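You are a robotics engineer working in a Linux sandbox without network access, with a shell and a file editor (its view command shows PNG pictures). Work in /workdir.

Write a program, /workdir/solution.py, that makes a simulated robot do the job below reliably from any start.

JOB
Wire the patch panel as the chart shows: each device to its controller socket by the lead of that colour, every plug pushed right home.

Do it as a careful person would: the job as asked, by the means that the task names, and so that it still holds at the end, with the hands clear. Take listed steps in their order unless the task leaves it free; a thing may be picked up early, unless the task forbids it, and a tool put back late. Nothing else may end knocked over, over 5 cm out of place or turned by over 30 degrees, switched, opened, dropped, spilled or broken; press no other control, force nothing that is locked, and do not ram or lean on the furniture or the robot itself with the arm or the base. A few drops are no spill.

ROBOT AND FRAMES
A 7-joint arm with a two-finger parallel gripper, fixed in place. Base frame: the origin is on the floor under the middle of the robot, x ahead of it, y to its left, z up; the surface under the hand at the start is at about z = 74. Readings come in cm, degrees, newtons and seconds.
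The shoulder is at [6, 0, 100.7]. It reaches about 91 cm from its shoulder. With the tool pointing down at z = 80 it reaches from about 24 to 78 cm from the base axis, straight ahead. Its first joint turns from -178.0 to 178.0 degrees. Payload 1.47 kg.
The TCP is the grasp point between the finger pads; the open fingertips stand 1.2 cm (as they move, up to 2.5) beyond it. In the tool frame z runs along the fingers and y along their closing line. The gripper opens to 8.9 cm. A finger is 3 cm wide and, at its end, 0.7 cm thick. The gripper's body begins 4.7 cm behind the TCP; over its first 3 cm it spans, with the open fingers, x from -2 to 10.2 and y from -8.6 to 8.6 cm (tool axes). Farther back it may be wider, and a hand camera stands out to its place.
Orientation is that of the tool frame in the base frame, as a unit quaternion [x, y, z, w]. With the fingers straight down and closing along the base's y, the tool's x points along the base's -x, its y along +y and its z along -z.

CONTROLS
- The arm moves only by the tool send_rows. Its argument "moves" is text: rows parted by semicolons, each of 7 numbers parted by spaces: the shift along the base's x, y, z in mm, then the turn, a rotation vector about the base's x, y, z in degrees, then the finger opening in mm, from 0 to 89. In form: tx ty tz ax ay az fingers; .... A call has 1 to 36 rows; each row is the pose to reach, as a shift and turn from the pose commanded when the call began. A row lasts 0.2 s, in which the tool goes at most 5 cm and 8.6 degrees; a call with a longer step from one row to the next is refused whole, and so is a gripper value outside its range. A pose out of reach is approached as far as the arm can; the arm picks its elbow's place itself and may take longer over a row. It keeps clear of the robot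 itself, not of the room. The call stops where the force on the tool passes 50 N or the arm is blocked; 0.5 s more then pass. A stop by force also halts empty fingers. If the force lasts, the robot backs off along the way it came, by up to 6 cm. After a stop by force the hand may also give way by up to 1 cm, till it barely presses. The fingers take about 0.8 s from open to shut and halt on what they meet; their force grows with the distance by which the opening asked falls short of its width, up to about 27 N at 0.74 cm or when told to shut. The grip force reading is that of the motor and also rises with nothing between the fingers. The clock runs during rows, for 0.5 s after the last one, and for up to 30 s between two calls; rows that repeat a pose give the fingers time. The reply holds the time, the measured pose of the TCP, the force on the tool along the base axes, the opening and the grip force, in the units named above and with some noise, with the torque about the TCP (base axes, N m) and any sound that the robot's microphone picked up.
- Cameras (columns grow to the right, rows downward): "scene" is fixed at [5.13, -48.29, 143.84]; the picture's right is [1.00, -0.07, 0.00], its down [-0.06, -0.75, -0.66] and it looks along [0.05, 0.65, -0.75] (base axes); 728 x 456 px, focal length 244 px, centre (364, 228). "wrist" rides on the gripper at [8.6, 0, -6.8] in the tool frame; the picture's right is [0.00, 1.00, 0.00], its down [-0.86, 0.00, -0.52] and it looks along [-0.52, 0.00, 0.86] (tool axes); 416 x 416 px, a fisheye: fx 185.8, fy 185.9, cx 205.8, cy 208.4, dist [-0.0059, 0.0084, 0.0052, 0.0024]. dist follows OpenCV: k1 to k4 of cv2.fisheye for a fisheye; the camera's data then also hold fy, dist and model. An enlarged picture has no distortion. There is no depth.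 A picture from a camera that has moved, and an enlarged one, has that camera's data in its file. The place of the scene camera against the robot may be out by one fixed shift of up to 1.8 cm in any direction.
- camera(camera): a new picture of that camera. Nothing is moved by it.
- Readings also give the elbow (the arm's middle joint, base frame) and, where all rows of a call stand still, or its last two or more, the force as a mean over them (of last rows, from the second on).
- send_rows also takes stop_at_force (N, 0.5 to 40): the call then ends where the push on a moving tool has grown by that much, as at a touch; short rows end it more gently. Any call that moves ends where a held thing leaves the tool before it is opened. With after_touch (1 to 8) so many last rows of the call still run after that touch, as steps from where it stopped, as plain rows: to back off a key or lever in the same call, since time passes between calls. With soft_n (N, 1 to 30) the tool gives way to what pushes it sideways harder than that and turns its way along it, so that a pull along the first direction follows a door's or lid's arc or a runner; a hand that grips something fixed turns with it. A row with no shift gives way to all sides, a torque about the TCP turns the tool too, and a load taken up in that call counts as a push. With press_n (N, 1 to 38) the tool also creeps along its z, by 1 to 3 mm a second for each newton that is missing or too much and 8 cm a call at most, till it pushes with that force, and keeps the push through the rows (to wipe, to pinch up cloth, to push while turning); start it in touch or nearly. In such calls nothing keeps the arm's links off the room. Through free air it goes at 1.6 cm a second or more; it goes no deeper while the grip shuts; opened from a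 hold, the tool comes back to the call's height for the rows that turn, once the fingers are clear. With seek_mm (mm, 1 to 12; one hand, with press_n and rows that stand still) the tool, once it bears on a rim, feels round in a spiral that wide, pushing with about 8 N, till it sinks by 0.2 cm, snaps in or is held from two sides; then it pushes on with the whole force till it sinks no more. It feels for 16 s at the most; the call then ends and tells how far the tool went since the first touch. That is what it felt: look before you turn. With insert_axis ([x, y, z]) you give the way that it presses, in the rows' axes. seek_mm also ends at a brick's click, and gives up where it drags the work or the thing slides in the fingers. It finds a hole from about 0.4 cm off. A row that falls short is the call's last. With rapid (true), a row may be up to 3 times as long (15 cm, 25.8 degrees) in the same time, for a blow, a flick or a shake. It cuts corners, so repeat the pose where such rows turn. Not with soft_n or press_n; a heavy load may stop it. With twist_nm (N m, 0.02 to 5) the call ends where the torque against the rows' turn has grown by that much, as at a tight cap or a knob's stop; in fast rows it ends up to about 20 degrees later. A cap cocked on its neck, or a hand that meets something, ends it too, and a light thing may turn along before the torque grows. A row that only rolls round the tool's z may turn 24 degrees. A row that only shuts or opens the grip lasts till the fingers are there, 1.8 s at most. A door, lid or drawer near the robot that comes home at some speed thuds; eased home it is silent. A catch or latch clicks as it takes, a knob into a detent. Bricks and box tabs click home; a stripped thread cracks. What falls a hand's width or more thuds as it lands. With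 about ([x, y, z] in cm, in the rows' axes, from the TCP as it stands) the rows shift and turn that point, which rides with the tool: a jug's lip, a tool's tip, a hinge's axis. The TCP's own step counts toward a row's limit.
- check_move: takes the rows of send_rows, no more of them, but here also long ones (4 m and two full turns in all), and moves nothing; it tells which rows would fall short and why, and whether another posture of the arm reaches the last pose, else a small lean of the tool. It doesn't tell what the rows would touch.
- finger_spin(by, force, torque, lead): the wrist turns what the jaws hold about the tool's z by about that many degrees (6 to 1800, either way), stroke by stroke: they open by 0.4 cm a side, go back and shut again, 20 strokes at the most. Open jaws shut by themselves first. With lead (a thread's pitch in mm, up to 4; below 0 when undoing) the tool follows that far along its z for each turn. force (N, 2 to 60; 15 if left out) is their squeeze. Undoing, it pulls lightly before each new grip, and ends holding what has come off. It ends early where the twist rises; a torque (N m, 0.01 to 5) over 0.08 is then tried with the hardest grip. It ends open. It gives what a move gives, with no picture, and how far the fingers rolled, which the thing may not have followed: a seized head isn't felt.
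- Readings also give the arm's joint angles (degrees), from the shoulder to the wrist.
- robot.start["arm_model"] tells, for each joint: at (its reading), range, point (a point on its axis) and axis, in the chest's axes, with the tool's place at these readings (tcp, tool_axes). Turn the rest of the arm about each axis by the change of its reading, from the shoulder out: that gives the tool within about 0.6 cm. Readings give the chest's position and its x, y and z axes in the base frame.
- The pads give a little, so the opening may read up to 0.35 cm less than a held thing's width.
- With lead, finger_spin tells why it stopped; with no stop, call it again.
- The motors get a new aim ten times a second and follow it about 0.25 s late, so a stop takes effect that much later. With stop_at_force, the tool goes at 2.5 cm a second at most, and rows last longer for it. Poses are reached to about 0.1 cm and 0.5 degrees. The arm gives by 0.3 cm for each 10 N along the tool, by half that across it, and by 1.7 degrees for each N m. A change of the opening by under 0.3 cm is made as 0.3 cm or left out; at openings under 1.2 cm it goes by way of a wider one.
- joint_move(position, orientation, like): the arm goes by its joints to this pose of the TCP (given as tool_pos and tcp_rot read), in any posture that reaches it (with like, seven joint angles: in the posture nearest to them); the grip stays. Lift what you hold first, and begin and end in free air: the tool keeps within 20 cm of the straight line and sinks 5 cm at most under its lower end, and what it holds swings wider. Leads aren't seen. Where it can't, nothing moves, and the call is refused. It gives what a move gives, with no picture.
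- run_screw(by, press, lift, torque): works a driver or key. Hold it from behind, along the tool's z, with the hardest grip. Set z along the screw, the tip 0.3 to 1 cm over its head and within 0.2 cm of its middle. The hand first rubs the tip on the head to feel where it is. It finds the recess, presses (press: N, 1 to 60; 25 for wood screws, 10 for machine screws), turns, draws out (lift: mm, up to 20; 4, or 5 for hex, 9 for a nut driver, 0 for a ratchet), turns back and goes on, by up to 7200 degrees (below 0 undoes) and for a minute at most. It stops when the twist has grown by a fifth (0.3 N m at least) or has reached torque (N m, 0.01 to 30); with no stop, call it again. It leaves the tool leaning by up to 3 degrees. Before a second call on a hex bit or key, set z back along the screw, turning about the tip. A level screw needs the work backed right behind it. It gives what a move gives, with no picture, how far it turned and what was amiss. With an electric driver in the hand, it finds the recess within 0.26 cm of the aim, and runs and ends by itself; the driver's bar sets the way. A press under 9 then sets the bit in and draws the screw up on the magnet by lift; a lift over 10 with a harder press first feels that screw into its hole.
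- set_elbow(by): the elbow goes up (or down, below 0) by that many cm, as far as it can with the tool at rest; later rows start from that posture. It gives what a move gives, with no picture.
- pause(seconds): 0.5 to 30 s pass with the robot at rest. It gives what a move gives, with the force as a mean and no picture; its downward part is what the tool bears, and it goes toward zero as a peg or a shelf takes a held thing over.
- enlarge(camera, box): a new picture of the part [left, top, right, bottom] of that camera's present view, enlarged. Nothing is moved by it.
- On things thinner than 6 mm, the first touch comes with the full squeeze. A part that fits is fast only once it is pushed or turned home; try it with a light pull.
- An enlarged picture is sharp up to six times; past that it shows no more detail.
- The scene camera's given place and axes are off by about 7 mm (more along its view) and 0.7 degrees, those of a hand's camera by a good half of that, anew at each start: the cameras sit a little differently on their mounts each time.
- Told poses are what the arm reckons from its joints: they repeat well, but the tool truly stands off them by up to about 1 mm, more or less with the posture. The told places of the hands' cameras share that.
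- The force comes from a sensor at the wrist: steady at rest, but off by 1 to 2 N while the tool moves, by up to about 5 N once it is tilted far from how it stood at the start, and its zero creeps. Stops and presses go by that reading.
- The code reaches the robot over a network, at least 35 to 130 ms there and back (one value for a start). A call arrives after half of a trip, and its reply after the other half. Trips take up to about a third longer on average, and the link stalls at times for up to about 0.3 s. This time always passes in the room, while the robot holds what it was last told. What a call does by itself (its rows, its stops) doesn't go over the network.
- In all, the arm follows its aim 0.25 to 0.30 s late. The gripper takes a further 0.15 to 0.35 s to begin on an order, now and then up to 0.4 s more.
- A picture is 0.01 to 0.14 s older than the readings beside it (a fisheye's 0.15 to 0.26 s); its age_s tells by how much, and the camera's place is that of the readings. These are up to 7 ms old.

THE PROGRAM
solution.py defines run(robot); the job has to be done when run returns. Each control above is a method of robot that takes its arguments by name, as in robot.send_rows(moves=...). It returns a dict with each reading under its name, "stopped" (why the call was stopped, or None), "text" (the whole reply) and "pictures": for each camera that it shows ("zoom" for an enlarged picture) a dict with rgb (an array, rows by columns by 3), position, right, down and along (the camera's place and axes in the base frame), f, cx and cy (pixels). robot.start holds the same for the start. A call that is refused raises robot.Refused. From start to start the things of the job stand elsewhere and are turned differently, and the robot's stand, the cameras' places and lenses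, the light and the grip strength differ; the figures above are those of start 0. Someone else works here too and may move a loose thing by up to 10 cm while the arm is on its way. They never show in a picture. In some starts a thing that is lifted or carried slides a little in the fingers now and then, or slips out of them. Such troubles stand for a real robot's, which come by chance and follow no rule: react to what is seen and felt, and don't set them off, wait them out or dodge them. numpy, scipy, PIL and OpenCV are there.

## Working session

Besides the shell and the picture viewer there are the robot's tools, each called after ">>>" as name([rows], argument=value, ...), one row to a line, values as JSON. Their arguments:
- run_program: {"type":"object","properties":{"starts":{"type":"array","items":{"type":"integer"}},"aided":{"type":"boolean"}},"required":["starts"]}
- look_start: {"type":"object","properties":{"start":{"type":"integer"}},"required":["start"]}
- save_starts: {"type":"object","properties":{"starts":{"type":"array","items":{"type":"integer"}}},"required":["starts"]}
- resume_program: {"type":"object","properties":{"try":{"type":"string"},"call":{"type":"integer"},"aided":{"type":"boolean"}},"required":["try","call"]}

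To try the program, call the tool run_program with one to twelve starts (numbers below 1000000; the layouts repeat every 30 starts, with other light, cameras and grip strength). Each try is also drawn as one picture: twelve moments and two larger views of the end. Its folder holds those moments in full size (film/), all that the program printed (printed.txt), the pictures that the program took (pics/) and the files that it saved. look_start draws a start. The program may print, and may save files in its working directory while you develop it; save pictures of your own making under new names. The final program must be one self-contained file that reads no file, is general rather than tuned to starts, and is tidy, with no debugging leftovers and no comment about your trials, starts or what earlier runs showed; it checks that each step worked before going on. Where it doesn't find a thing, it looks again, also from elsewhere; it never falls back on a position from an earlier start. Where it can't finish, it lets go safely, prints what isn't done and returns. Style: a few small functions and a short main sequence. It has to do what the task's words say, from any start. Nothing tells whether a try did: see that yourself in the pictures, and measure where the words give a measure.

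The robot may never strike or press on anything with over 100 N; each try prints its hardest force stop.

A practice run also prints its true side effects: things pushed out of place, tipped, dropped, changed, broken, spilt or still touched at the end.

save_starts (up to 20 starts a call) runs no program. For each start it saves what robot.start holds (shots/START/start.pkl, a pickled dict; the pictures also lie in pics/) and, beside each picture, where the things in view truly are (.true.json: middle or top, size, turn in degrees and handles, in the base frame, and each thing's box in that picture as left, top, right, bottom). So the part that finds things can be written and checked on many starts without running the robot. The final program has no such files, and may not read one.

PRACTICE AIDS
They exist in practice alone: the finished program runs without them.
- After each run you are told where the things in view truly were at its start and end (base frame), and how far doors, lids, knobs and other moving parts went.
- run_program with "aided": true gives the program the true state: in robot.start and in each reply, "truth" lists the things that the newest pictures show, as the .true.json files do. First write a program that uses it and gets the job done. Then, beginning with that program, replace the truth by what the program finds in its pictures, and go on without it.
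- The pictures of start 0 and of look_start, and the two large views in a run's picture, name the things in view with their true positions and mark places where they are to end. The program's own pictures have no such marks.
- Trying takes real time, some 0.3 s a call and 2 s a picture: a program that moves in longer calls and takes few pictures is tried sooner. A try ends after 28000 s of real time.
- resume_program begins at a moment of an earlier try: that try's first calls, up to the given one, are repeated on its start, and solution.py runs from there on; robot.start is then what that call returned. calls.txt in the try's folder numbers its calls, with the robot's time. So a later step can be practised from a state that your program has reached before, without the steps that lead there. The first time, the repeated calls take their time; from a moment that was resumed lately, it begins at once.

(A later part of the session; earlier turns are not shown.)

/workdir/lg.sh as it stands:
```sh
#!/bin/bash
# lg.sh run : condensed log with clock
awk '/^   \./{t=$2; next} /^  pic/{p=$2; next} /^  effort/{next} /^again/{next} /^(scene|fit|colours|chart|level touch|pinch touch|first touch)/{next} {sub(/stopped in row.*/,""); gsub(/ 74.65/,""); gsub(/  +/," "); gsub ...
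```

>>> run_program(starts=[0,1,3,8,6,13,2,18], aided=true)

```text
start 0: the program ran to its end; ended at 1341 s after 819 calls; force stops 0; side effects: none; picture: runs/017_start0/film.png
truly, at the start (base frame, cm): patch lead middle [52.1, 28.0, 74.2]; plug middle [42.2, 27.7, 74.6], turned -106.0 degrees; plug middle [41.1, 23.9, 74.6], turned -106.0 degrees; patch lead middle [50.5, 19.7, 74.2]; plug middle [42.6, 17.1, 74.6], turned -102.0 degrees; plug middle [41.7, 13.2, 74.6], turned -102.0 degrees; patch lead middle [66.9, 19.2, 74.2]; plug middle [56.5, 23.1, 74.6], turned -102.0 degrees; plug middle [55.7, 19.2, 74.6], turned -102.0 degrees; patch lead middle [67.8, -25.4, 75.3]; plug middle [61.3, -25.7, 74.6], turned -59.0 degrees; plug middle [62.9, -29.4, 74.6], turned -64.0 degrees; patch lead middle [57.5, -27.6, 74.3]; plug middle [46.6, -31.7, 74.6], turned -59.0 degrees; plug middle [48.6, -35.2, 74.6], turned -59.0 degrees; patch lead middle [48.5, -47.8, 74.2]
truly, at the end (base frame, cm): patch lead middle [62.0, -12.7, 80.0]; plug middle [58.8, -7.4, 78.5], turned -133.0 degrees; plug middle [51.8, -17.0, 78.5], turned -15.0 degrees; patch lead middle [58.7, 8.9, 79.5]; plug middle [58.8, 7.0, 78.5], turned -129.0 degrees; plug middle [51.8, 2.2, 78.5], turned -19.0 degrees; patch lead middle [58.6, -9.9, 81.0]; plug middle [58.8, -17.0, 78.5], turned 169.0 degrees; plug middle [51.8, -12.2, 78.5], turned -36.0 degrees; patch lead middle [50.4, 1.0, 82.4]; plug middle [58.8, -2.6, 78.5], turned -144.0 degrees; plug middle [51.8, 7.0, 78.5], turned 166.0 degrees; patch lead middle [60.5, -14.2, 81.1]; plug middle [51.8, -7.4, 78.5], turned -159.0 degrees; plug middle [58.8, -12.2, 78.5], turned -30.0 degrees; patch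 lead middle [58.9, -5.3, 80.8]
wired 12

start 1: the program ran to its end; ended at 1855 s after 1129 calls; force stops 0; side effects: none; picture: runs/017_start1/film.png
truly, at the start (base frame, cm): patch lead middle [71.7, 32.0, 74.2]; plug middle [61.0, 36.8, 74.6], turned -104.0 degrees; plug middle [60.0, 32.9, 74.6], turned -104.0 degrees; patch lead middle [50.8, 16.6, 74.6]; plug middle [41.7, 23.5, 74.6], turned -120.0 degrees; plug middle [39.8, 20.0, 74.6], turned -120.0 degrees; patch lead middle [60.0, 22.2, 74.2]; plug middle [49.3, 17.3, 74.6], turned -55.0 degrees; plug middle [51.6, 14.0, 74.6], turned -55.0 degrees; patch lead middle [56.1, -30.1, 74.2]; plug middle [46.6, -24.1, 74.6], turned -120.0 degrees; plug middle [44.6, -27.6, 74.6], turned -120.0 degrees; patch lead middle [74.8, -37.3, 74.2]; plug middle [63.5, -34.6, 74.6], turned -94.0 degrees; plug middle [63.2, -38.6, 74.6], turned -94.0 degrees; patch lead middle [60.9, -40.7, 74.2]
truly, at the end (base frame, cm): patch lead middle [56.8, -10.2, 81.5]; plug middle [56.8, -17.0, 78.5], turned 53.0 degrees; plug middle [63.8, -7.4, 78.5], turned -10.0 degrees; patch lead middle [62.2, 7.5, 79.5]; plug middle [63.8, 7.0, 78.5], turned 63.0 degrees; plug middle [56.8, 2.2, 78.5], turned -37.0 degrees; patch lead middle [58.5, -19.7, 79.3]; plug middle [63.8, -17.0, 78.5], turned -15.0 degrees; plug middle [56.8, -12.2, 78.5], turned -153.0 degrees; patch lead middle [65.8, 4.1, 80.6]; plug middle [56.8, 7.0, 78.5], turned -139.0 degrees; plug middle [63.8, -2.6, 78.5], turned -12.0 degrees; patch lead middle [62.5, -4.5, 80.9]; plug middle [63.8, -12.2, 78.5], turned 148.0 degrees; plug middle [56.8, -7.4, 78.5], turned -69.0 degrees; patch lead middle [62.1, 3.6, 81.6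]
wired 12

start 3: the program ran to its end; ended at 1520 s after 902 calls; force stops 0; side effects: none; picture: runs/017_start3/film.png
truly, at the start (base frame, cm): patch lead middle [52.1, 40.6, 74.2]; plug middle [41.2, 42.1, 74.6], turned -78.0 degrees; plug middle [40.3, 37.9, 74.6], turned -91.0 degrees; patch lead middle [61.6, 41.3, 74.3]; plug middle [49.7, 39.6, 74.7], turned -75.0 degrees; plug middle [51.8, 35.3, 74.7], turned -70.0 degrees; patch lead middle [46.9, 21.6, 74.2]; plug middle [37.8, 20.6, 74.6], turned -109.0 degrees; plug middle [36.6, 16.8, 74.6], turned -109.0 degrees; patch lead middle [46.0, -12.0, 74.3]; plug middle [36.8, -6.8, 74.6], turned -60.0 degrees; plug middle [38.8, -10.3, 74.6], turned -60.0 degrees; patch lead middle [54.9, -21.1, 74.2]; plug middle [46.1, -13.3, 74.6], turned -122.0 degrees; plug middle [44.0, -16.7, 74.6], turned -122.0 degrees; patch lead middle [57.7, -33.7, 74.2]
truly, at the end (base frame, cm): patch lead middle [55.7, 2.0, 81.9]; plug middle [58.8, 2.6, 78.5], turned -83.0 degrees; plug middle [51.8, -7.0, 78.5], turned -31.0 degrees; patch lead middle [52.9, 12.6, 81.0]; plug middle [58.8, 17.0, 78.5], turned 65.0 degrees; plug middle [51.8, 12.3, 78.5], turned -37.0 degrees; patch lead middle [58.3, -2.1, 80.9]; plug middle [58.8, -7.0, 78.5], turned -37.0 degrees; plug middle [51.8, -2.2, 78.5], turned -20.0 degrees; patch lead middle [61.5, 10.9, 80.3]; plug middle [51.8, 17.0, 78.5], turned -162.0 degrees; plug middle [58.8, 7.4, 78.5], turned -36.0 degrees; patch lead middle [56.0, 5.9, 79.5]; plug middle [58.8, -2.2, 78.5], turned -170.0 degrees; plug middle [51.8, 2.6, 78.5], turned -93.0 degrees; patch lead middle [59.4, 5.0, 81.3]
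wired 12

start 8: the program ran to its end; ended at 1458 s after 864 calls; force stops 0; side effects: none; picture: runs/017_start8/film.png
truly, at the start (base frame, cm): patch lead middle [52.7, 23.1, 74.2]; plug middle [41.6, 24.3, 74.6], turned -79.0 degrees; plug middle [40.9, 20.2, 74.6], turned -88.0 degrees; patch lead middle [62.4, 22.6, 74.4]; plug middle [51.6, 26.8, 74.7], turned -102.0 degrees; plug middle [51.1, 24.6, 74.6], turned -107.0 degrees; patch lead middle [46.3, 7.0, 74.2]; plug middle [36.1, 4.1, 74.6], turned -83.0 degrees; plug middle [36.6, 0.1, 74.6], turned -83.0 degrees; patch lead middle [50.8, -42.3, 74.2]; plug middle [43.3, -33.3, 74.6], turned -126.0 degrees; plug middle [40.8, -36.5, 74.6], turned -129.0 degrees; patch lead middle [53.4, -41.0, 74.5]; plug middle [41.7, -42.9, 74.7], turned -67.0 degrees; plug middle [43.4, -46.8, 74.7], turned -73.0 degrees; patch lead middle [64.9, -47.8, 74.2]
truly, at the end (base frame, cm): patch lead middle [50.9, -14.3, 80.7]; plug middle [51.8, -22.0, 78.5], turned -18.0 degrees; plug middle [58.8, -12.4, 78.5], turned -109.0 degrees; patch lead middle [57.9, 4.1, 79.2]; plug middle [58.8, 2.0, 78.5], turned -169.0 degrees; plug middle [51.8, -2.8, 78.5], turned -21.0 degrees; patch lead middle [59.7, -16.8, 80.9]; plug middle [58.8, -22.0, 78.5], turned -44.0 degrees; plug middle [51.8, -17.2, 78.5], turned -23.0 degrees; patch lead middle [57.1, -5.3, 79.5]; plug middle [51.8, 2.0, 78.5], turned -148.0 degrees; plug middle [58.8, -7.6, 78.5], turned 98.0 degrees; patch lead middle [53.6, -11.6, 80.7]; plug middle [51.8, -12.4, 78.5], turned -149.0 degrees; plug middle [58.8, -17.2, 78.5], turned 140.0 degrees; patch lead middle [59.2, -10.1, 81.3]
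wired 12

start 6: the program ran to its end; ended at 1142 s after 705 calls; force stops 0; side effects: none; picture: runs/017_start6/film.png
truly, at the start (base frame, cm): patch lead middle [49.1, 40.9, 74.2]; plug middle [40.7, 49.0, 74.6], turned -124.0 degrees; plug middle [38.5, 45.7, 74.6], turned -124.0 degrees; patch lead middle [45.7, 23.8, 76.5]; plug middle [37.7, 31.4, 74.6], turned -125.0 degrees; plug middle [35.4, 28.1, 74.6], turned -125.0 degrees; patch lead middle [65.9, 38.2, 74.2]; plug middle [54.3, 37.1, 74.7], turned -76.0 degrees; plug middle [55.3, 33.3, 74.6], turned -75.0 degrees; patch lead middle [51.9, -13.1, 74.2]; plug middle [40.8, -9.6, 74.6], turned -98.0 degrees; plug middle [40.2, -13.6, 74.6], turned -98.0 degrees; patch lead middle [60.6, -17.7, 74.2]; plug middle [49.0, -19.5, 74.6], turned -71.0 degrees; plug middle [50.4, -23.3, 74.6], turned -70.0 degrees; patch lead middle [54.0, -41.2, 74.2]
truly, at the end (base frame, cm): patch lead middle [57.9, 4.1, 81.1]; plug middle [58.8, 7.6, 78.5], turned 102.0 degrees; plug middle [51.8, -2.0, 78.5], turned -29.0 degrees; patch lead middle [52.8, 17.5, 80.4]; plug middle [58.8, 22.0, 78.5], turned 106.0 degrees; plug middle [51.8, 17.2, 78.5], turned -55.0 degrees; patch lead middle [56.3, 7.3, 83.8]; plug middle [51.8, 2.8, 78.5], turned -2.0 degrees; plug middle [58.8, -2.0, 78.5], turned 58.0 degrees; patch lead middle [51.8, 13.9, 80.0]; plug middle [58.8, 12.4, 78.5], turned -68.0 degrees; plug middle [51.8, 22.0, 78.8], turned 176.0 degrees; patch lead middle [52.4, 7.2, 80.8]; plug middle [51.8, 7.6, 78.5], turned -143.0 degrees; plug middle [58.8, 2.8, 78.5], turned 129.0 degrees; patch lead middle [51.5, 12.8, 80.3]
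wired 12

start 13: the program ran to its end; ended at 1634 s after 1010 calls; force stops 0; side effects: none; picture: runs/017_start13/film.png
truly, at the start (base frame, cm): patch lead middle [51.5, 39.4, 74.2]; plug middle [42.2, 46.6, 74.6], turned -119.0 degrees; plug middle [40.4, 43.0, 74.6], turned -119.0 degrees; patch lead middle [62.5, 36.6, 74.5]; plug middle [51.1, 38.9, 74.7], turned -92.0 degrees; plug middle [51.0, 35.2, 74.7], turned -87.0 degrees; patch lead middle [60.6, 32.2, 74.2]; plug middle [48.9, 30.5, 74.6], turned -79.0 degrees; plug middle [50.6, 27.0, 74.6], turned -74.0 degrees; patch lead middle [51.8, -20.3, 74.3]; plug middle [43.9, -11.8, 74.6], turned -127.0 degrees; plug middle [41.4, -14.9, 74.6], turned -125.0 degrees; patch lead middle [53.2, -26.7, 74.3]; plug middle [41.6, -27.9, 74.6], turned -76.0 degrees; plug middle [42.6, -31.7, 74.6], turned -75.0 degrees; patch lead middle [66.3, -34.0, 74.2]
truly, at the end (base frame, cm): patch lead middle [61.5, -4.1, 80.2]; plug middle [58.8, 2.6, 78.5], turned -165.0 degrees; plug middle [51.8, -7.0, 78.5], turned -20.0 degrees; patch lead middle [53.2, 11.7, 81.0]; plug middle [58.8, 17.0, 78.5], turned 65.0 degrees; plug middle [51.8, 12.2, 78.5], turned -36.0 degrees; patch lead middle [57.5, -0.3, 81.2]; plug middle [58.8, -7.0, 78.5], turned 114.0 degrees; plug middle [51.8, -2.2, 78.5], turned 33.0 degrees; patch lead middle [61.3, 14.4, 80.4]; plug middle [51.8, 17.0, 78.5], turned -155.0 degrees; plug middle [58.8, 7.4, 78.5], turned -19.0 degrees; patch lead middle [53.1, 0.6, 80.9]; plug middle [51.8, 2.6, 78.5], turned -139.0 degrees; plug middle [58.8, -2.2, 78.5], turned 155.0 degrees; patch lead middle [59.7, 13.4, 82.2]
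wired 12

start 2: the program ran to its end; ended at 2460 s after 1495 calls; force stops 0; side effects: none; picture: runs/017_start2/film.png
truly, at the start (base frame, cm): patch lead middle [50.5, 43.6, 74.2]; plug middle [39.6, 41.5, 74.6], turned -80.0 degrees; plug middle [40.3, 37.6, 74.6], turned -80.0 degrees; patch lead middle [69.5, 40.9, 74.2]; plug middle [58.2, 43.8, 74.6], turned -94.0 degrees; plug middle [57.9, 39.8, 74.6], turned -94.0 degrees; patch lead middle [58.5, 31.5, 74.2]; plug middle [47.0, 30.8, 74.6], turned -81.0 degrees; plug middle [47.7, 26.8, 74.6], turned -81.0 degrees; patch lead middle [62.4, -14.0, 74.2]; plug middle [51.1, -11.3, 74.6], turned -93.0 degrees; plug middle [50.8, -15.3, 74.6], turned -93.0 degrees; patch lead middle [51.0, -24.6, 74.4]; plug middle [40.7, -19.1, 74.6], turned -110.0 degrees; plug middle [39.4, -22.9, 74.6], turned -107.0 degrees; patch lead middle [55.2, -24.3, 74.6]
truly, at the end (base frame, cm): patch lead middle [58.7, 6.5, 80.6]; plug middle [58.8, 7.6, 78.5], turned -115.0 degrees; plug middle [51.8, -2.0, 78.5], turned -41.0 degrees; patch lead middle [58.4, 21.9, 81.4]; plug middle [58.8, 22.0, 78.5], turned 166.0 degrees; plug middle [51.8, 17.2, 78.5], turned -116.0 degrees; patch lead middle [58.4, 6.4, 81.4]; plug middle [51.8, 2.8, 78.5], turned -21.0 degrees; plug middle [58.8, -2.0, 78.5], turned -107.0 degrees; patch lead middle [55.9, 15.1, 79.7]; plug middle [51.8, 22.0, 78.5], turned -147.0 degrees; plug middle [58.8, 12.4, 78.5], turned 102.0 degrees; patch lead middle [53.0, 6.9, 79.9]; plug middle [51.8, 7.6, 78.5], turned -155.0 degrees; plug middle [58.8, 2.8, 78.5], turned 40.0 degrees; patch lead middle [30.6, 11.7, 74.6]
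wired 10

start 18: the program ran to its end; ended at 1179 s after 714 calls; force stops 0; side effects: none; picture: runs/017_start18/film.png
truly, at the start (base frame, cm): patch lead middle [67.7, 42.3, 74.2]; plug middle [56.1, 43.6, 74.6], turned -86.0 degrees; plug middle [56.4, 39.6, 74.6], turned -86.0 degrees; patch lead middle [71.0, 26.1, 74.2]; plug middle [59.6, 28.8, 74.6], turned -93.0 degrees; plug middle [59.4, 24.8, 74.6], turned -93.0 degrees; patch lead middle [52.5, 19.3, 74.2]; plug middle [41.2, 15.9, 74.6], turned -59.0 degrees; plug middle [43.3, 12.5, 74.6], turned -59.0 degrees; patch lead middle [61.4, -27.4, 74.2]; plug middle [50.9, -22.0, 74.6], turned -98.0 degrees; plug middle [50.3, -25.9, 74.6], turned -98.0 degrees; patch lead middle [49.4, -20.4, 76.5]; plug middle [38.5, -21.9, 74.6], turned -73.0 degrees; plug middle [39.7, -25.7, 74.6], turned -73.0 degrees; patch lead middle [71.7, -39.9, 74.2]
truly, at the end (base frame, cm): patch lead middle [61.5, -14.0, 81.8]; plug middle [58.8, -7.4, 78.5], turned -167.0 degrees; plug middle [51.8, -17.0, 78.5], turned -32.0 degrees; patch lead middle [57.3, 8.0, 79.4]; plug middle [58.8, 7.0, 78.5], turned 84.0 degrees; plug middle [51.8, 2.2, 78.5], turned -36.0 degrees; patch lead middle [58.8, -9.5, 81.7]; plug middle [58.8, -17.0, 78.5], turned 149.0 degrees; plug middle [51.8, -12.2, 78.5], turned -34.0 degrees; patch lead middle [53.1, -1.5, 80.5]; plug middle [58.8, -2.6, 78.5], turned -68.0 degrees; plug middle [51.8, 7.0, 78.5], turned -159.0 degrees; patch lead middle [54.6, -13.6, 80.5]; plug middle [51.8, -7.4, 78.5], turned -176.0 degrees; plug middle [58.8, -12.2, 78.5], turned 99.0 degrees; patch lead middle [55.8, -7.3, 83.7]
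wired 12
```

```bash
cd /workdir && mkdir -p ckpt && cp -r src ckpt/src_017 && cat > tr.sh <<'EOF'
#!/bin/bash
# tr.sh RUNPREFIX : troubles only
for d in runs/$1*; do r=$(basename $d); echo "== $r"; ./lg.sh $r | awk '/PLUG </{pl=$4" "$(NF-1)$NF} /STUCK|SNAG|SHORT|REFUSED|UNPLUG|SEAT False|SEAT True False|contact/{print pl, substr($0,1,105)}'; done
EOF
chmod +x tr.sh; ./tr.sh 017 | sed 's/<//'
```

```text
== 017_start0
blue (0,3) 729 p81 SEAT False False 0.05:4 0.05:8
blue (0,3) 729 p82 contact [-0.07 0.05 0.18] <off0.64 y-0.11 p3 w0 sc0.00>
blue (1,4) 841 p93 SEAT False False 0.20:4 0.19:6 0.19:10
blue (1,4) 841 p94 contact [0.14 0.01 0.18] <off0.37 y-0.35 p-2 w2 sc0.00>
blue (1,4) 851 p94 SEAT False False -0.01:3 -0.00:7
blue (1,4) 851 p95 contact [ 0.11 -0.04 0.18] <off0.36 y-0.35 p-3 w6 sc0.00>
blue (1,4) 872 p96 SEAT False False 0.08:4 0.08:7
blue (1,4) 872 p97 contact [0.36 0.03 0.18] <off0.05 y0.05 p-9 w-1 sc0.00>
blue (1,4) 875 p97 STUCK the blue plug did not go home
blue (1,4) 934 p102 SEAT False False 0.12:3 0.12:6 0.11:10
blue (1,4) 934 p103 contact [0.08 0.1 0.18] <off0.61 y-0.00 p2 w-0 sc0.00>
yellow (1,2) 1081 p118 STUCK the yellow lead is not where it was
yellow (1,2) 1164 p129 SEAT False False 0.20:4 0.19:7
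yellow (1,2) 1164 p130 contact [0.17 0.05 0.18] <off0.26 y0.06 p-5 w-1 sc0.00>
yellow (1,2) 1183 p130 SEAT False False 0.28:2 0.38:3 0.43:5 0.73:6 0.73:8 0.74:11 0.75:12 0.76:14 0.79:18 0.86:20
yellow (1,2) 1207 p132 SEAT False False 0.12:3 0.13:7
yellow (1,2) 1207 p133 contact [0.51 0.03 0.18] <off-0.14 y0.05 p-14 w-1 sc0.00>
yellow (1,2) 1223 p134 STUCK the yellow plug did not go home
== 017_start1
red (1,0) 170 p23 SEAT False False 0.09:4 0.09:7
red (1,0) 170 p24 contact [ 0.23 -0.06 0.18] <off0.26 y0.04 p-4 w-0 sc0.00>
red (1,0) 180 p24 SEAT False False -0.06:3 -0.07:6
red (1,0) 180 p25 contact [-0.2 0.03 0.18] <off0.40 y0.06 p-2 w0 sc0.00>
white (1,5) 331 p40 STUCK the white lead is not where it was
white (1,5) 362 p46 STUCK the white lead is not where it was
white (1,5) 397 p51 UNPLUG (0, 4) [-0.02 0.01 -0.05] 1.29
white (1,5) 428 p51 STUCK the white lead has to be begun again
yellow (0,0) 649 p76 SEAT False False 0.04:4 0.06:6
yellow (0,0) 649 p77 contact [ 0.06 -0.13 0.18] <off0.30 y0.14 p-1 w-2 sc0.00>
green (0,5) 849 p95 SEAT False False 0.22:2 0.30:4 0.39:6 0.63:5 0.74:7 0.79:10 0.82:12 0.87:14 1.05:14 1.07:16 1.08:
blue (0,3) 1035 p112 SEAT False False 0.12:3 0.14:6
blue (0,3) 1035 p113 contact [ 0.31 -0.07 0.18] <off0.16 y0.10 p-5 w-2 sc0.00>
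blue (0,3) 1045 p113 SEAT False False -0.05:3 -0.05:7
blue (0,3) 1045 p114 contact [ 0.18 -0. 0.18] <off0.15 y0.12 p-7 w-2 sc0.00>
blue (0,3) 1074 p115 SEAT False False 0.10:3 0.10:6
blue (0,3) 1074 p116 contact [ 0.1 -0.09 0.18] <off0.13 y0.42 p-9 w-8 sc0.00>
blue (0,3) 1077 p116 STUCK the blue plug did not go home
blue (0,3) 1118 p121 STUCK the blue plug could not be taken straight
blue (1,4) 1268 p136 SEAT False False 0.24:2 0.35:4 0.44:5 0.69:4 0.69:6 0.71:9 0.74:11 0.83:14 0.87:16 0.91:18 0.96
black (1,1) 1446 p153 SEAT False False 0.06:3 0.06:6
black (1,1) 1446 p154 contact [ 0.2 -0.09 0.18] <off0.82 y0.26 p-1 w-4 sc0.00>
black (1,1) 1455 p154 SEAT False False -0.00:4 0.01:7
black (1,1) 1455 p155 contact [-0.29 -0.16 0.18] <off0.94 y0.33 p2 w-1 sc0.00>
black (1,1) 1479 p156 SEAT False False 0.13:4 0.13:7
black (1,1) 1479 p157 contact [ 0.09 -0.07 0.18] <off0.78 y0.05 p0 w-2 sc0.00>
black (1,1) 1498 p157 SEAT False False -0.03:3 0.24:3 0.30:5 0.37:7 0.63:5 0.64:9 0.64:12 0.67:15 0.70:16 0.76:19
black (1,1) 1522 p159 SEAT False False 0.09:4 0.09:6
black (1,1) 1522 p160 contact [ 0.14 -0.13 0.18] <off0.75 y0.04 p-1 w-0 sc0.00>
black (1,1) 1539 p161 STUCK the black plug did not go home
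black (1,1) 1599 p166 SEAT False False 0.14:3 0.14:6 0.14:8
black (1,1) 1599 p167 contact [ 0.39 -0.02 0.18] <off0.96 y-0.00 p12 w-0 sc0.00>
black (1,1) 1609 p167 SEAT False False 0.04:3 0.04:6
black (1,1) 1609 p168 contact [0.3 0.03 0.18] <off0.77 y-0.01 p6 w3 sc0.00>
black (1,1) 1633 p169 SEAT False False -0.02:2 -0.01:6 -0.00:8
black (1,1) 1633 p170 contact [0.17 0.05 0.18] <off0.68 y-0.14 p4 w9 sc0.00>
black (1,1) 1643 p170 SEAT False False 0.05:3 0.06:6 0.06:8
black (1,1) 1643 p171 contact [ 0.03 -0.25 0.18] <off0.69 y0.03 p5 w6 sc0.00>
black (1,1) 1665 p172 SEAT False False -0.02:3 -0.02:6
black (1,1) 1665 p173 contact [-0.13 0.18 0.18] <off0.77 y-0.05 p8 w4 sc0.00>
black (1,1) 1676 p173 SEAT False False -0.03:3 -0.03:5 -0.02:8
black (1,1) 1676 p174 contact [ 0.07 -0.14 0.18] <off0.71 y-0.00 p5 w6 sc0.00>
black (1,1) 1692 p175 STUCK the black plug did not go home
black (1,1) 1752 p180 SEAT False False -0.45:2 -0.37:4 -0.31:6
black (1,1) 1752 p181 contact [-0.31 0.08 0.18] <off1.26 y-0.07 p25 w2 sc0.00>
black (1,1) 1771 p181 SEAT False False 0.37:2 0.47:4 0.55:6 0.82:5 0.81:9 0.81:12 0.85:14 0.88:15 0.93:19 1.01:22
black (1,1) 1812 p183 SNAG 0 [ 0.02 0.09 -1.63]
== 017_start13
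red (1,0) 322 p38 SEAT False False 0.29:2 0.38:5 0.46:6 0.73:4 0.77:6 0.83:9 0.87:11 0.95:13 0.99:15 1.20:15 1.20:1
white (0,4) 609 p69 SEAT False False 0.14:5 0.15:9
white (0,4) 609 p70 contact [0.43 0.02 0.18] <off-0.02 y0.09 p-20 w1 sc0.00>
white (0,4) 613 p70 STUCK the white plug did not go home
white (1,5) 759 p85 SEAT False False 0.08:3 0.08:6 0.09:9
white (1,5) 769 p86 SEAT False False 0.10:3 0.09:6 0.10:9
white (1,5) 796 p88 SEAT False False 0.11:3 0.11:6 0.12:9
white (1,5) 808 p89 SEAT False False 0.11:3 0.12:6 0.15:9
white (1,5) 835 p91 SEAT False False 0.18:3 0.20:7
white (1,5) 835 p92 contact [ 0.72 -0.01 0.18] <off0.35 y0.08 p-2 w-0 sc0.00>
white (1,5) 846 p92 SEAT False False 0.11:3 0.11:7
white (1,5) 846 p93 contact [0.2 0.11 0.18] <off0.13 y0.07 p-5 w1 sc0.00>
white (1,5) 867 p94 STUCK the white plug did not go home
white (1,5) 925 p99 SEAT False False 0.08:4 0.11:6
white (1,5) 925 p100 contact [0.13 0.03 0.18] <off0.33 y0.01 p6 w1 sc0.00>
black (0,2) 1174 p125 SEAT False False 0.08:3 0.07:7
black (0,2) 1174 p126 contact [ 0.1 -0.29 0.18] <off0.26 y0.33 p-10 w-10 sc0.00>
black (0,2) 1183 p126 SEAT False False 0.07:4 0.08:8
black (0,2) 1183 p127 contact [0.18 0.37 0.18] <off0.12 y-0.14 p-13 w0 sc0.00>
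black (0,2) 1215 p128 SEAT False False 0.37:3 0.44:4 0.50:7 0.79:6 0.78:10 0.78:15 0.79:17 0.86:19
black (0,2) 1234 p130 STUCK the black plug did not go home
black (1,1) 1365 p145 STUCK the black plug would not lie well
black (1,1) 1422 p153 STUCK the black plug would not lie well
black (1,1) 1481 p161 STUCK the black plug would not lie well
== 017_start18
blue (0,3) 118 p18 SEAT False False 0.11:3 0.34:3 0.40:4 0.65:3 0.72:6 0.72:11 0.74:13 0.77:15 0.81:20
green (0,5) 619 p67 SEAT False True 0.32:2 0.42:4 0.51:7 0.74:3 0.74:7 0.84:11 0.87:12 0.97:15 1.02:17 1.25:16 1.25:1
green (1,3) 725 p74 SEAT False False 0.18:1 0.28:3 0.37:5 0.43:6 0.68:4 0.68:9 0.73:11 0.78:13 0.82:15 0.85:16 0.89:2
black (0,2) 855 p86 SEAT False False 0.24:2 0.32:3 0.42:5 0.68:4 0.68:9 0.71:11 0.76:14 0.85:16 0.93:18 0.98:20
black (1,1) 955 p93 SEAT False False 0.14:2 0.22:5 0.48:3 0.49:6 0.55:8 0.60:11 0.65:14 0.68:17
== 017_start2
yellow (1,2) 182 p23 SEAT False False 0.30:2 0.39:4 0.75:3 0.80:6 0.83:7 0.87:10 0.93:11 0.95:13 1.00:15 1.23:15 1.23:
red (1,0) 535 p59 STUCK the red plug could not be taken straight
red (1,0) 556 p63 STUCK the red plug could not be taken straight
red (1,0) 620 p69 SEAT False False 0.21:1 0.29:3 0.38:5 0.68:3 0.72:6 0.77:9 0.81:12 0.84:14 0.88:17 0.91:19 0.98:2
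red (1,0) 663 p71 SEAT False False 0.08:0 0.22:2 0.27:4 0.37:6 0.64:4 0.66:8 0.69:10 0.72:13 0.74:16 0.81:17 0.87:2
green (0,5) 831 p88 UNPLUG (0, 5) [-0.03 -0.09 0.04] 1.28
green (0,5) 861 p88 STUCK the green lead has to be begun again
white (0,4) 1090 p113 SEAT False False 0.26:2 0.33:6 0.37:8
white (0,4) 1104 p114 SEAT False False 0.29:2 0.32:5 0.40:8 0.44:11
white (1,5) 1218 p124 SEAT False False 0.02:4 0.03:7
white (1,5) 1218 p125 contact [-0.03 0.04 0.18] <off0.80 y0.01 p-1 w-1 sc0.00>
white (1,5) 1227 p125 SEAT False False 0.02:4 0.03:7
white (1,5) 1227 p126 contact [-0.04 -0.01 0.18] <off0.71 y0.04 p-3 w-0 sc0.00>
white (1,5) 1252 p127 SEAT False False 0.01:4 0.02:7
white (1,5) 1252 p128 contact [ 0.01 -0.01 0.18] <off0.65 y0.06 p-4 w-2 sc0.00>
white (1,5) 1261 p128 SEAT False False -0.00:4 0.01:7
white (1,5) 1261 p129 contact [-0.14 -0.06 0.18] <off0.59 y0.08 p-6 w-2 sc0.00>
white (1,5) 1286 p130 SEAT False False -0.02:4 -0.01:7
white (1,5) 1286 p131 contact [ 0.19 -0.04 0.18] <off0.58 y0.08 p-7 w-2 sc0.00>
white (1,5) 1295 p131 SEAT False False 0.03:3 0.03:7
white (1,5) 1295 p132 contact [-0.13 0.08 0.18] <off0.53 y0.10 p-8 w-2 sc0.00>
white (1,5) 1314 p133 STUCK the white plug did not go home
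black (0,2) 1437 p148 STUCK the fingers found no room beside the black lead
black (0,2) 1549 p162 SEAT True False 0.32:2 0.39:4 0.68:3 0.78:6 0.81:8 0.88:10 0.95:13 1.02:15 1.20:16 1.26:18 1.37
black (0,2) 1589 p164 SEAT False False 0.25:2 0.36:5 0.45:6 0.73:5 0.75:7 0.82:10 0.94:13 1.09:12 1.13:16 1.17:19
black (0,2) 1631 p166 SEAT False False 0.22:2 0.33:4 0.55:2 0.68:5 0.75:8 0.83:11 0.88:13 0.92:15 1.09:16 1.09:20
black (0,2) 1655 p168 STUCK the black plug did not go home
black (0,2) 1761 p178 SEAT False False 0.14:1 0.26:3 0.37:5 0.62:4 0.68:6 0.73:8 0.81:12 0.85:13 0.87:16 1.02:17 1.06
black (0,2) 1783 p180 SEAT False False -0.08:4 -0.08:7
black (0,2) 1783 p181 contact [-0.06 0.26 0.18] <off0.89 y0.01 p6 w-0 sc0.00>
black (0,2) 1803 p181 SEAT False False 0.35:2 0.44:4 0.70:2 0.73:5 0.78:8 0.90:10 0.95:13 0.99:14 1.18:15 1.23:16 1.2
black (0,2) 1834 p183 SEAT False False -0.18:4 -0.18:7
black (0,2) 1834 p184 contact [-0.22 0.07 0.18] <off0.99 y-0.01 p9 w-0 sc0.00>
black (0,2) 1846 p185 STUCK the black plug did not go home
black (0,2) 1906 p192 SEAT False False -0.05:4 -0.03:8
black (0,2) 1906 p193 contact [ 0.08 -0.52 0.18] <off0.69 y0.06 p-1 w-1 sc0.00>
black (1,1) 1990 p201 STUCK the black plug would not lie well
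black (1,1) 2050 p209 STUCK the black plug would not lie well
black (1,1) 2062 p212 STUCK the black plug could not be taken straight
black (1,1) 2126 p220 STUCK the black plug would not lie well
black (1,1) 2144 p222 UNPLUG (0, 2) [-0.01 0.05 0.08] 1.28
black (1,1) 2173 p222 STUCK the black lead has to be begun again
black (1,1) 2288 p237 STUCK the black plug would not lie well
black (1,1) 2362 p248 STUCK the black plug would not lie well
black (1,1) 2390 p253 UNPLUG (0, 2) [0.03 0.06 0.04] 1.28
black (1,1) 2422 p253 STUCK the black lead has to be begun again
== 017_start3
blue (0,3) 275 p33 SEAT False False 0.29:1 0.40:3 0.50:4 0.76:3 0.87:6 0.89:8 0.92:12 0.96:16 0.99:17 1.04:21
black (0,2) 635 p65 SEAT False False 0.35:2 0.44:4 0.72:3 0.77:5 0.85:8 0.91:10 0.96:12 1.01:14 1.19:14 1.20:17 1.39:
black (0,2) 673 p67 SEAT False False 0.02:4 0.03:7
black (0,2) 673 p68 contact [-0.03 0.37 0.18] <off0.20 y-0.01 p1 w-2 sc0.00>
red (1,0) 924 p91 SEAT False False 0.10:3 0.11:6 0.11:9
red (1,0) 924 p92 contact [0.16 0.03 0.18] <off0.50 y-0.06 p-4 w1 sc0.00>
red (1,0) 936 p92 SEAT False False -0.03:3 -0.04:6 -0.02:9
red (1,0) 936 p93 contact [0.19 0.01 0.18] <off0.44 y-0.09 p-6 w1 sc0.00>
green (1,3) 1118 p109 SEAT False False 0.32:1 0.30:6 0.32:8
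green (1,3) 1118 p110 contact [ 0.02 -0.42 0.18] <off0.62 y0.44 p-0 w-8 sc0.00>
green (1,3) 1128 p110 SEAT False False 0.06:3 0.08:6
green (1,3) 1151 p112 SEAT False False 0.14:3 0.13:6
green (1,3) 1151 p113 contact [ 0.14 -0.22 0.18] <off0.46 y0.43 p-4 w-9 sc0.00>
green (1,3) 1162 p113 SEAT False False 0.03:3 0.03:7
green (1,3) 1162 p114 contact [0.12 0.05 0.18] <off0.39 y0.29 p-6 w-8 sc0.00>
green (1,3) 1198 p115 SEAT False False 0.17:2 0.25:4 0.52:4 0.59:5 0.88:4 0.91:6 0.98:10 1.02:11 1.09:14 1.12:16 1.25
green (1,3) 1221 p117 STUCK the green plug did not go home
green (1,3) 1297 p123 SEAT False False 0.37:2 0.44:3 0.49:6 0.81:4 0.84:7 0.87:9 0.99:11 1.02:13 1.05:15 1.20:14 1.20
green (1,3) 1337 p125 SEAT False False 0.39:2 0.46:3 0.56:5 0.76:4 0.78:6 0.78:10 0.79:12 0.88:14 0.90:16 0.99:18 1.1
green (1,3) 1380 p127 SEAT True False -0.20:2 0.19:-1 0.31:1 0.42:3 0.46:3 0.74:2 0.79:6 0.88:8 0.92:10 0.96:11 1.01:
green (1,3) 1403 p129 STUCK the green plug did not go home
== 017_start6
red (0,1) 408 p48 SEAT True False 0.38:2 0.48:4 0.52:5 0.83:4 0.88:7 0.90:8 0.99:11 1.04:13 1.08:15 1.24:17 1.31:17
white (0,4) 802 p86 SEAT False False 0.25:1 0.41:4 0.48:6 0.75:4 0.75:8 0.80:11 0.85:15 0.88:17 0.98:18 1.13:19
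black (0,2) 995 p103 SEAT False False 0.28:2 0.37:4 0.45:6 0.76:4 0.81:7 0.86:9 0.92:11 0.97:13 1.03:15 1.20:15 1.24:
== 017_start8
blue (0,3) 426 p48 SEAT False False 0.31:2 0.39:4 0.44:5 0.67:6 0.68:9 0.70:12 0.78:15 0.85:17 0.90:19
black (0,2) 625 p65 SEAT False False 0.32:2 0.37:4 0.68:2 0.76:5 0.80:8 0.87:11 0.94:12 1.13:12 1.16:16 1.23:18 1.27:
black (1,1) 755 p75 SEAT True False 0.23:2 0.35:4 0.60:2 0.70:6 0.74:7 0.83:10 0.88:12 0.91:14 1.10:14 1.19:17*
black (1,1) 786 p77 SEAT False False -0.03:4 -0.02:8
black (1,1) 786 p78 contact [ 0.14 -0.01 0.18] <off0.39 y-0.04 p-2 w0 sc0.00>
black (1,1) 796 p78 SEAT False False -0.07:4 -0.07:7
black (1,1) 796 p79 contact [ 0.08 -0.05 0.18] <off0.44 y-0.08 p-2 w1 sc0.00>
green (1,3) 990 p95 SEAT False False 0.24:2 0.32:4 0.42:6 0.65:4 0.69:7 0.75:10 0.76:12 0.79:14 0.85:17 0.86:18 0.90:
green (1,3) 1032 p97 SEAT False True 0.26:2 0.32:3 0.45:6 0.71:4 0.76:6 0.82:8 0.85:10 0.92:12 0.97:15 1.16:14 1.18:1
red (1,0) 1251 p117 SEAT False False 0.20:1 0.27:3 0.39:5 0.41:7 0.72:6 0.77:8 0.79:9 0.84:11 0.90:15 0.93:16 0.97:
red (1,0) 1280 p119 SEAT False False 0.08:4 0.08:7
red (1,0) 1280 p120 contact [ 0.19 -0.03 0.18] <off0.43 y-0.19 p-4 w4 sc0.00>
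red (1,0) 1290 p120 SEAT False False -0.02:3 -0.01:6
red (1,0) 1290 p121 contact [ 0.29 -0.05 0.18] <off0.29 y-0.20 p-7 w1 sc0.00>
red (1,0) 1314 p122 SEAT False False -0.18:3 -0.18:7
red (1,0) 1314 p123 contact [-0.01 0.01 0.18] <off0.45 y-0.16 p-6 w3 sc0.00>
red (1,0) 1324 p123 SEAT False False 0.00:3 0.01:6 0.01:9
red (1,0) 1324 p124 contact [-0.01 -0.09 0.18] <off0.48 y-0.13 p-5 w3 sc0.00>
red (1,0) 1341 p125 STUCK the red plug did not go home
```

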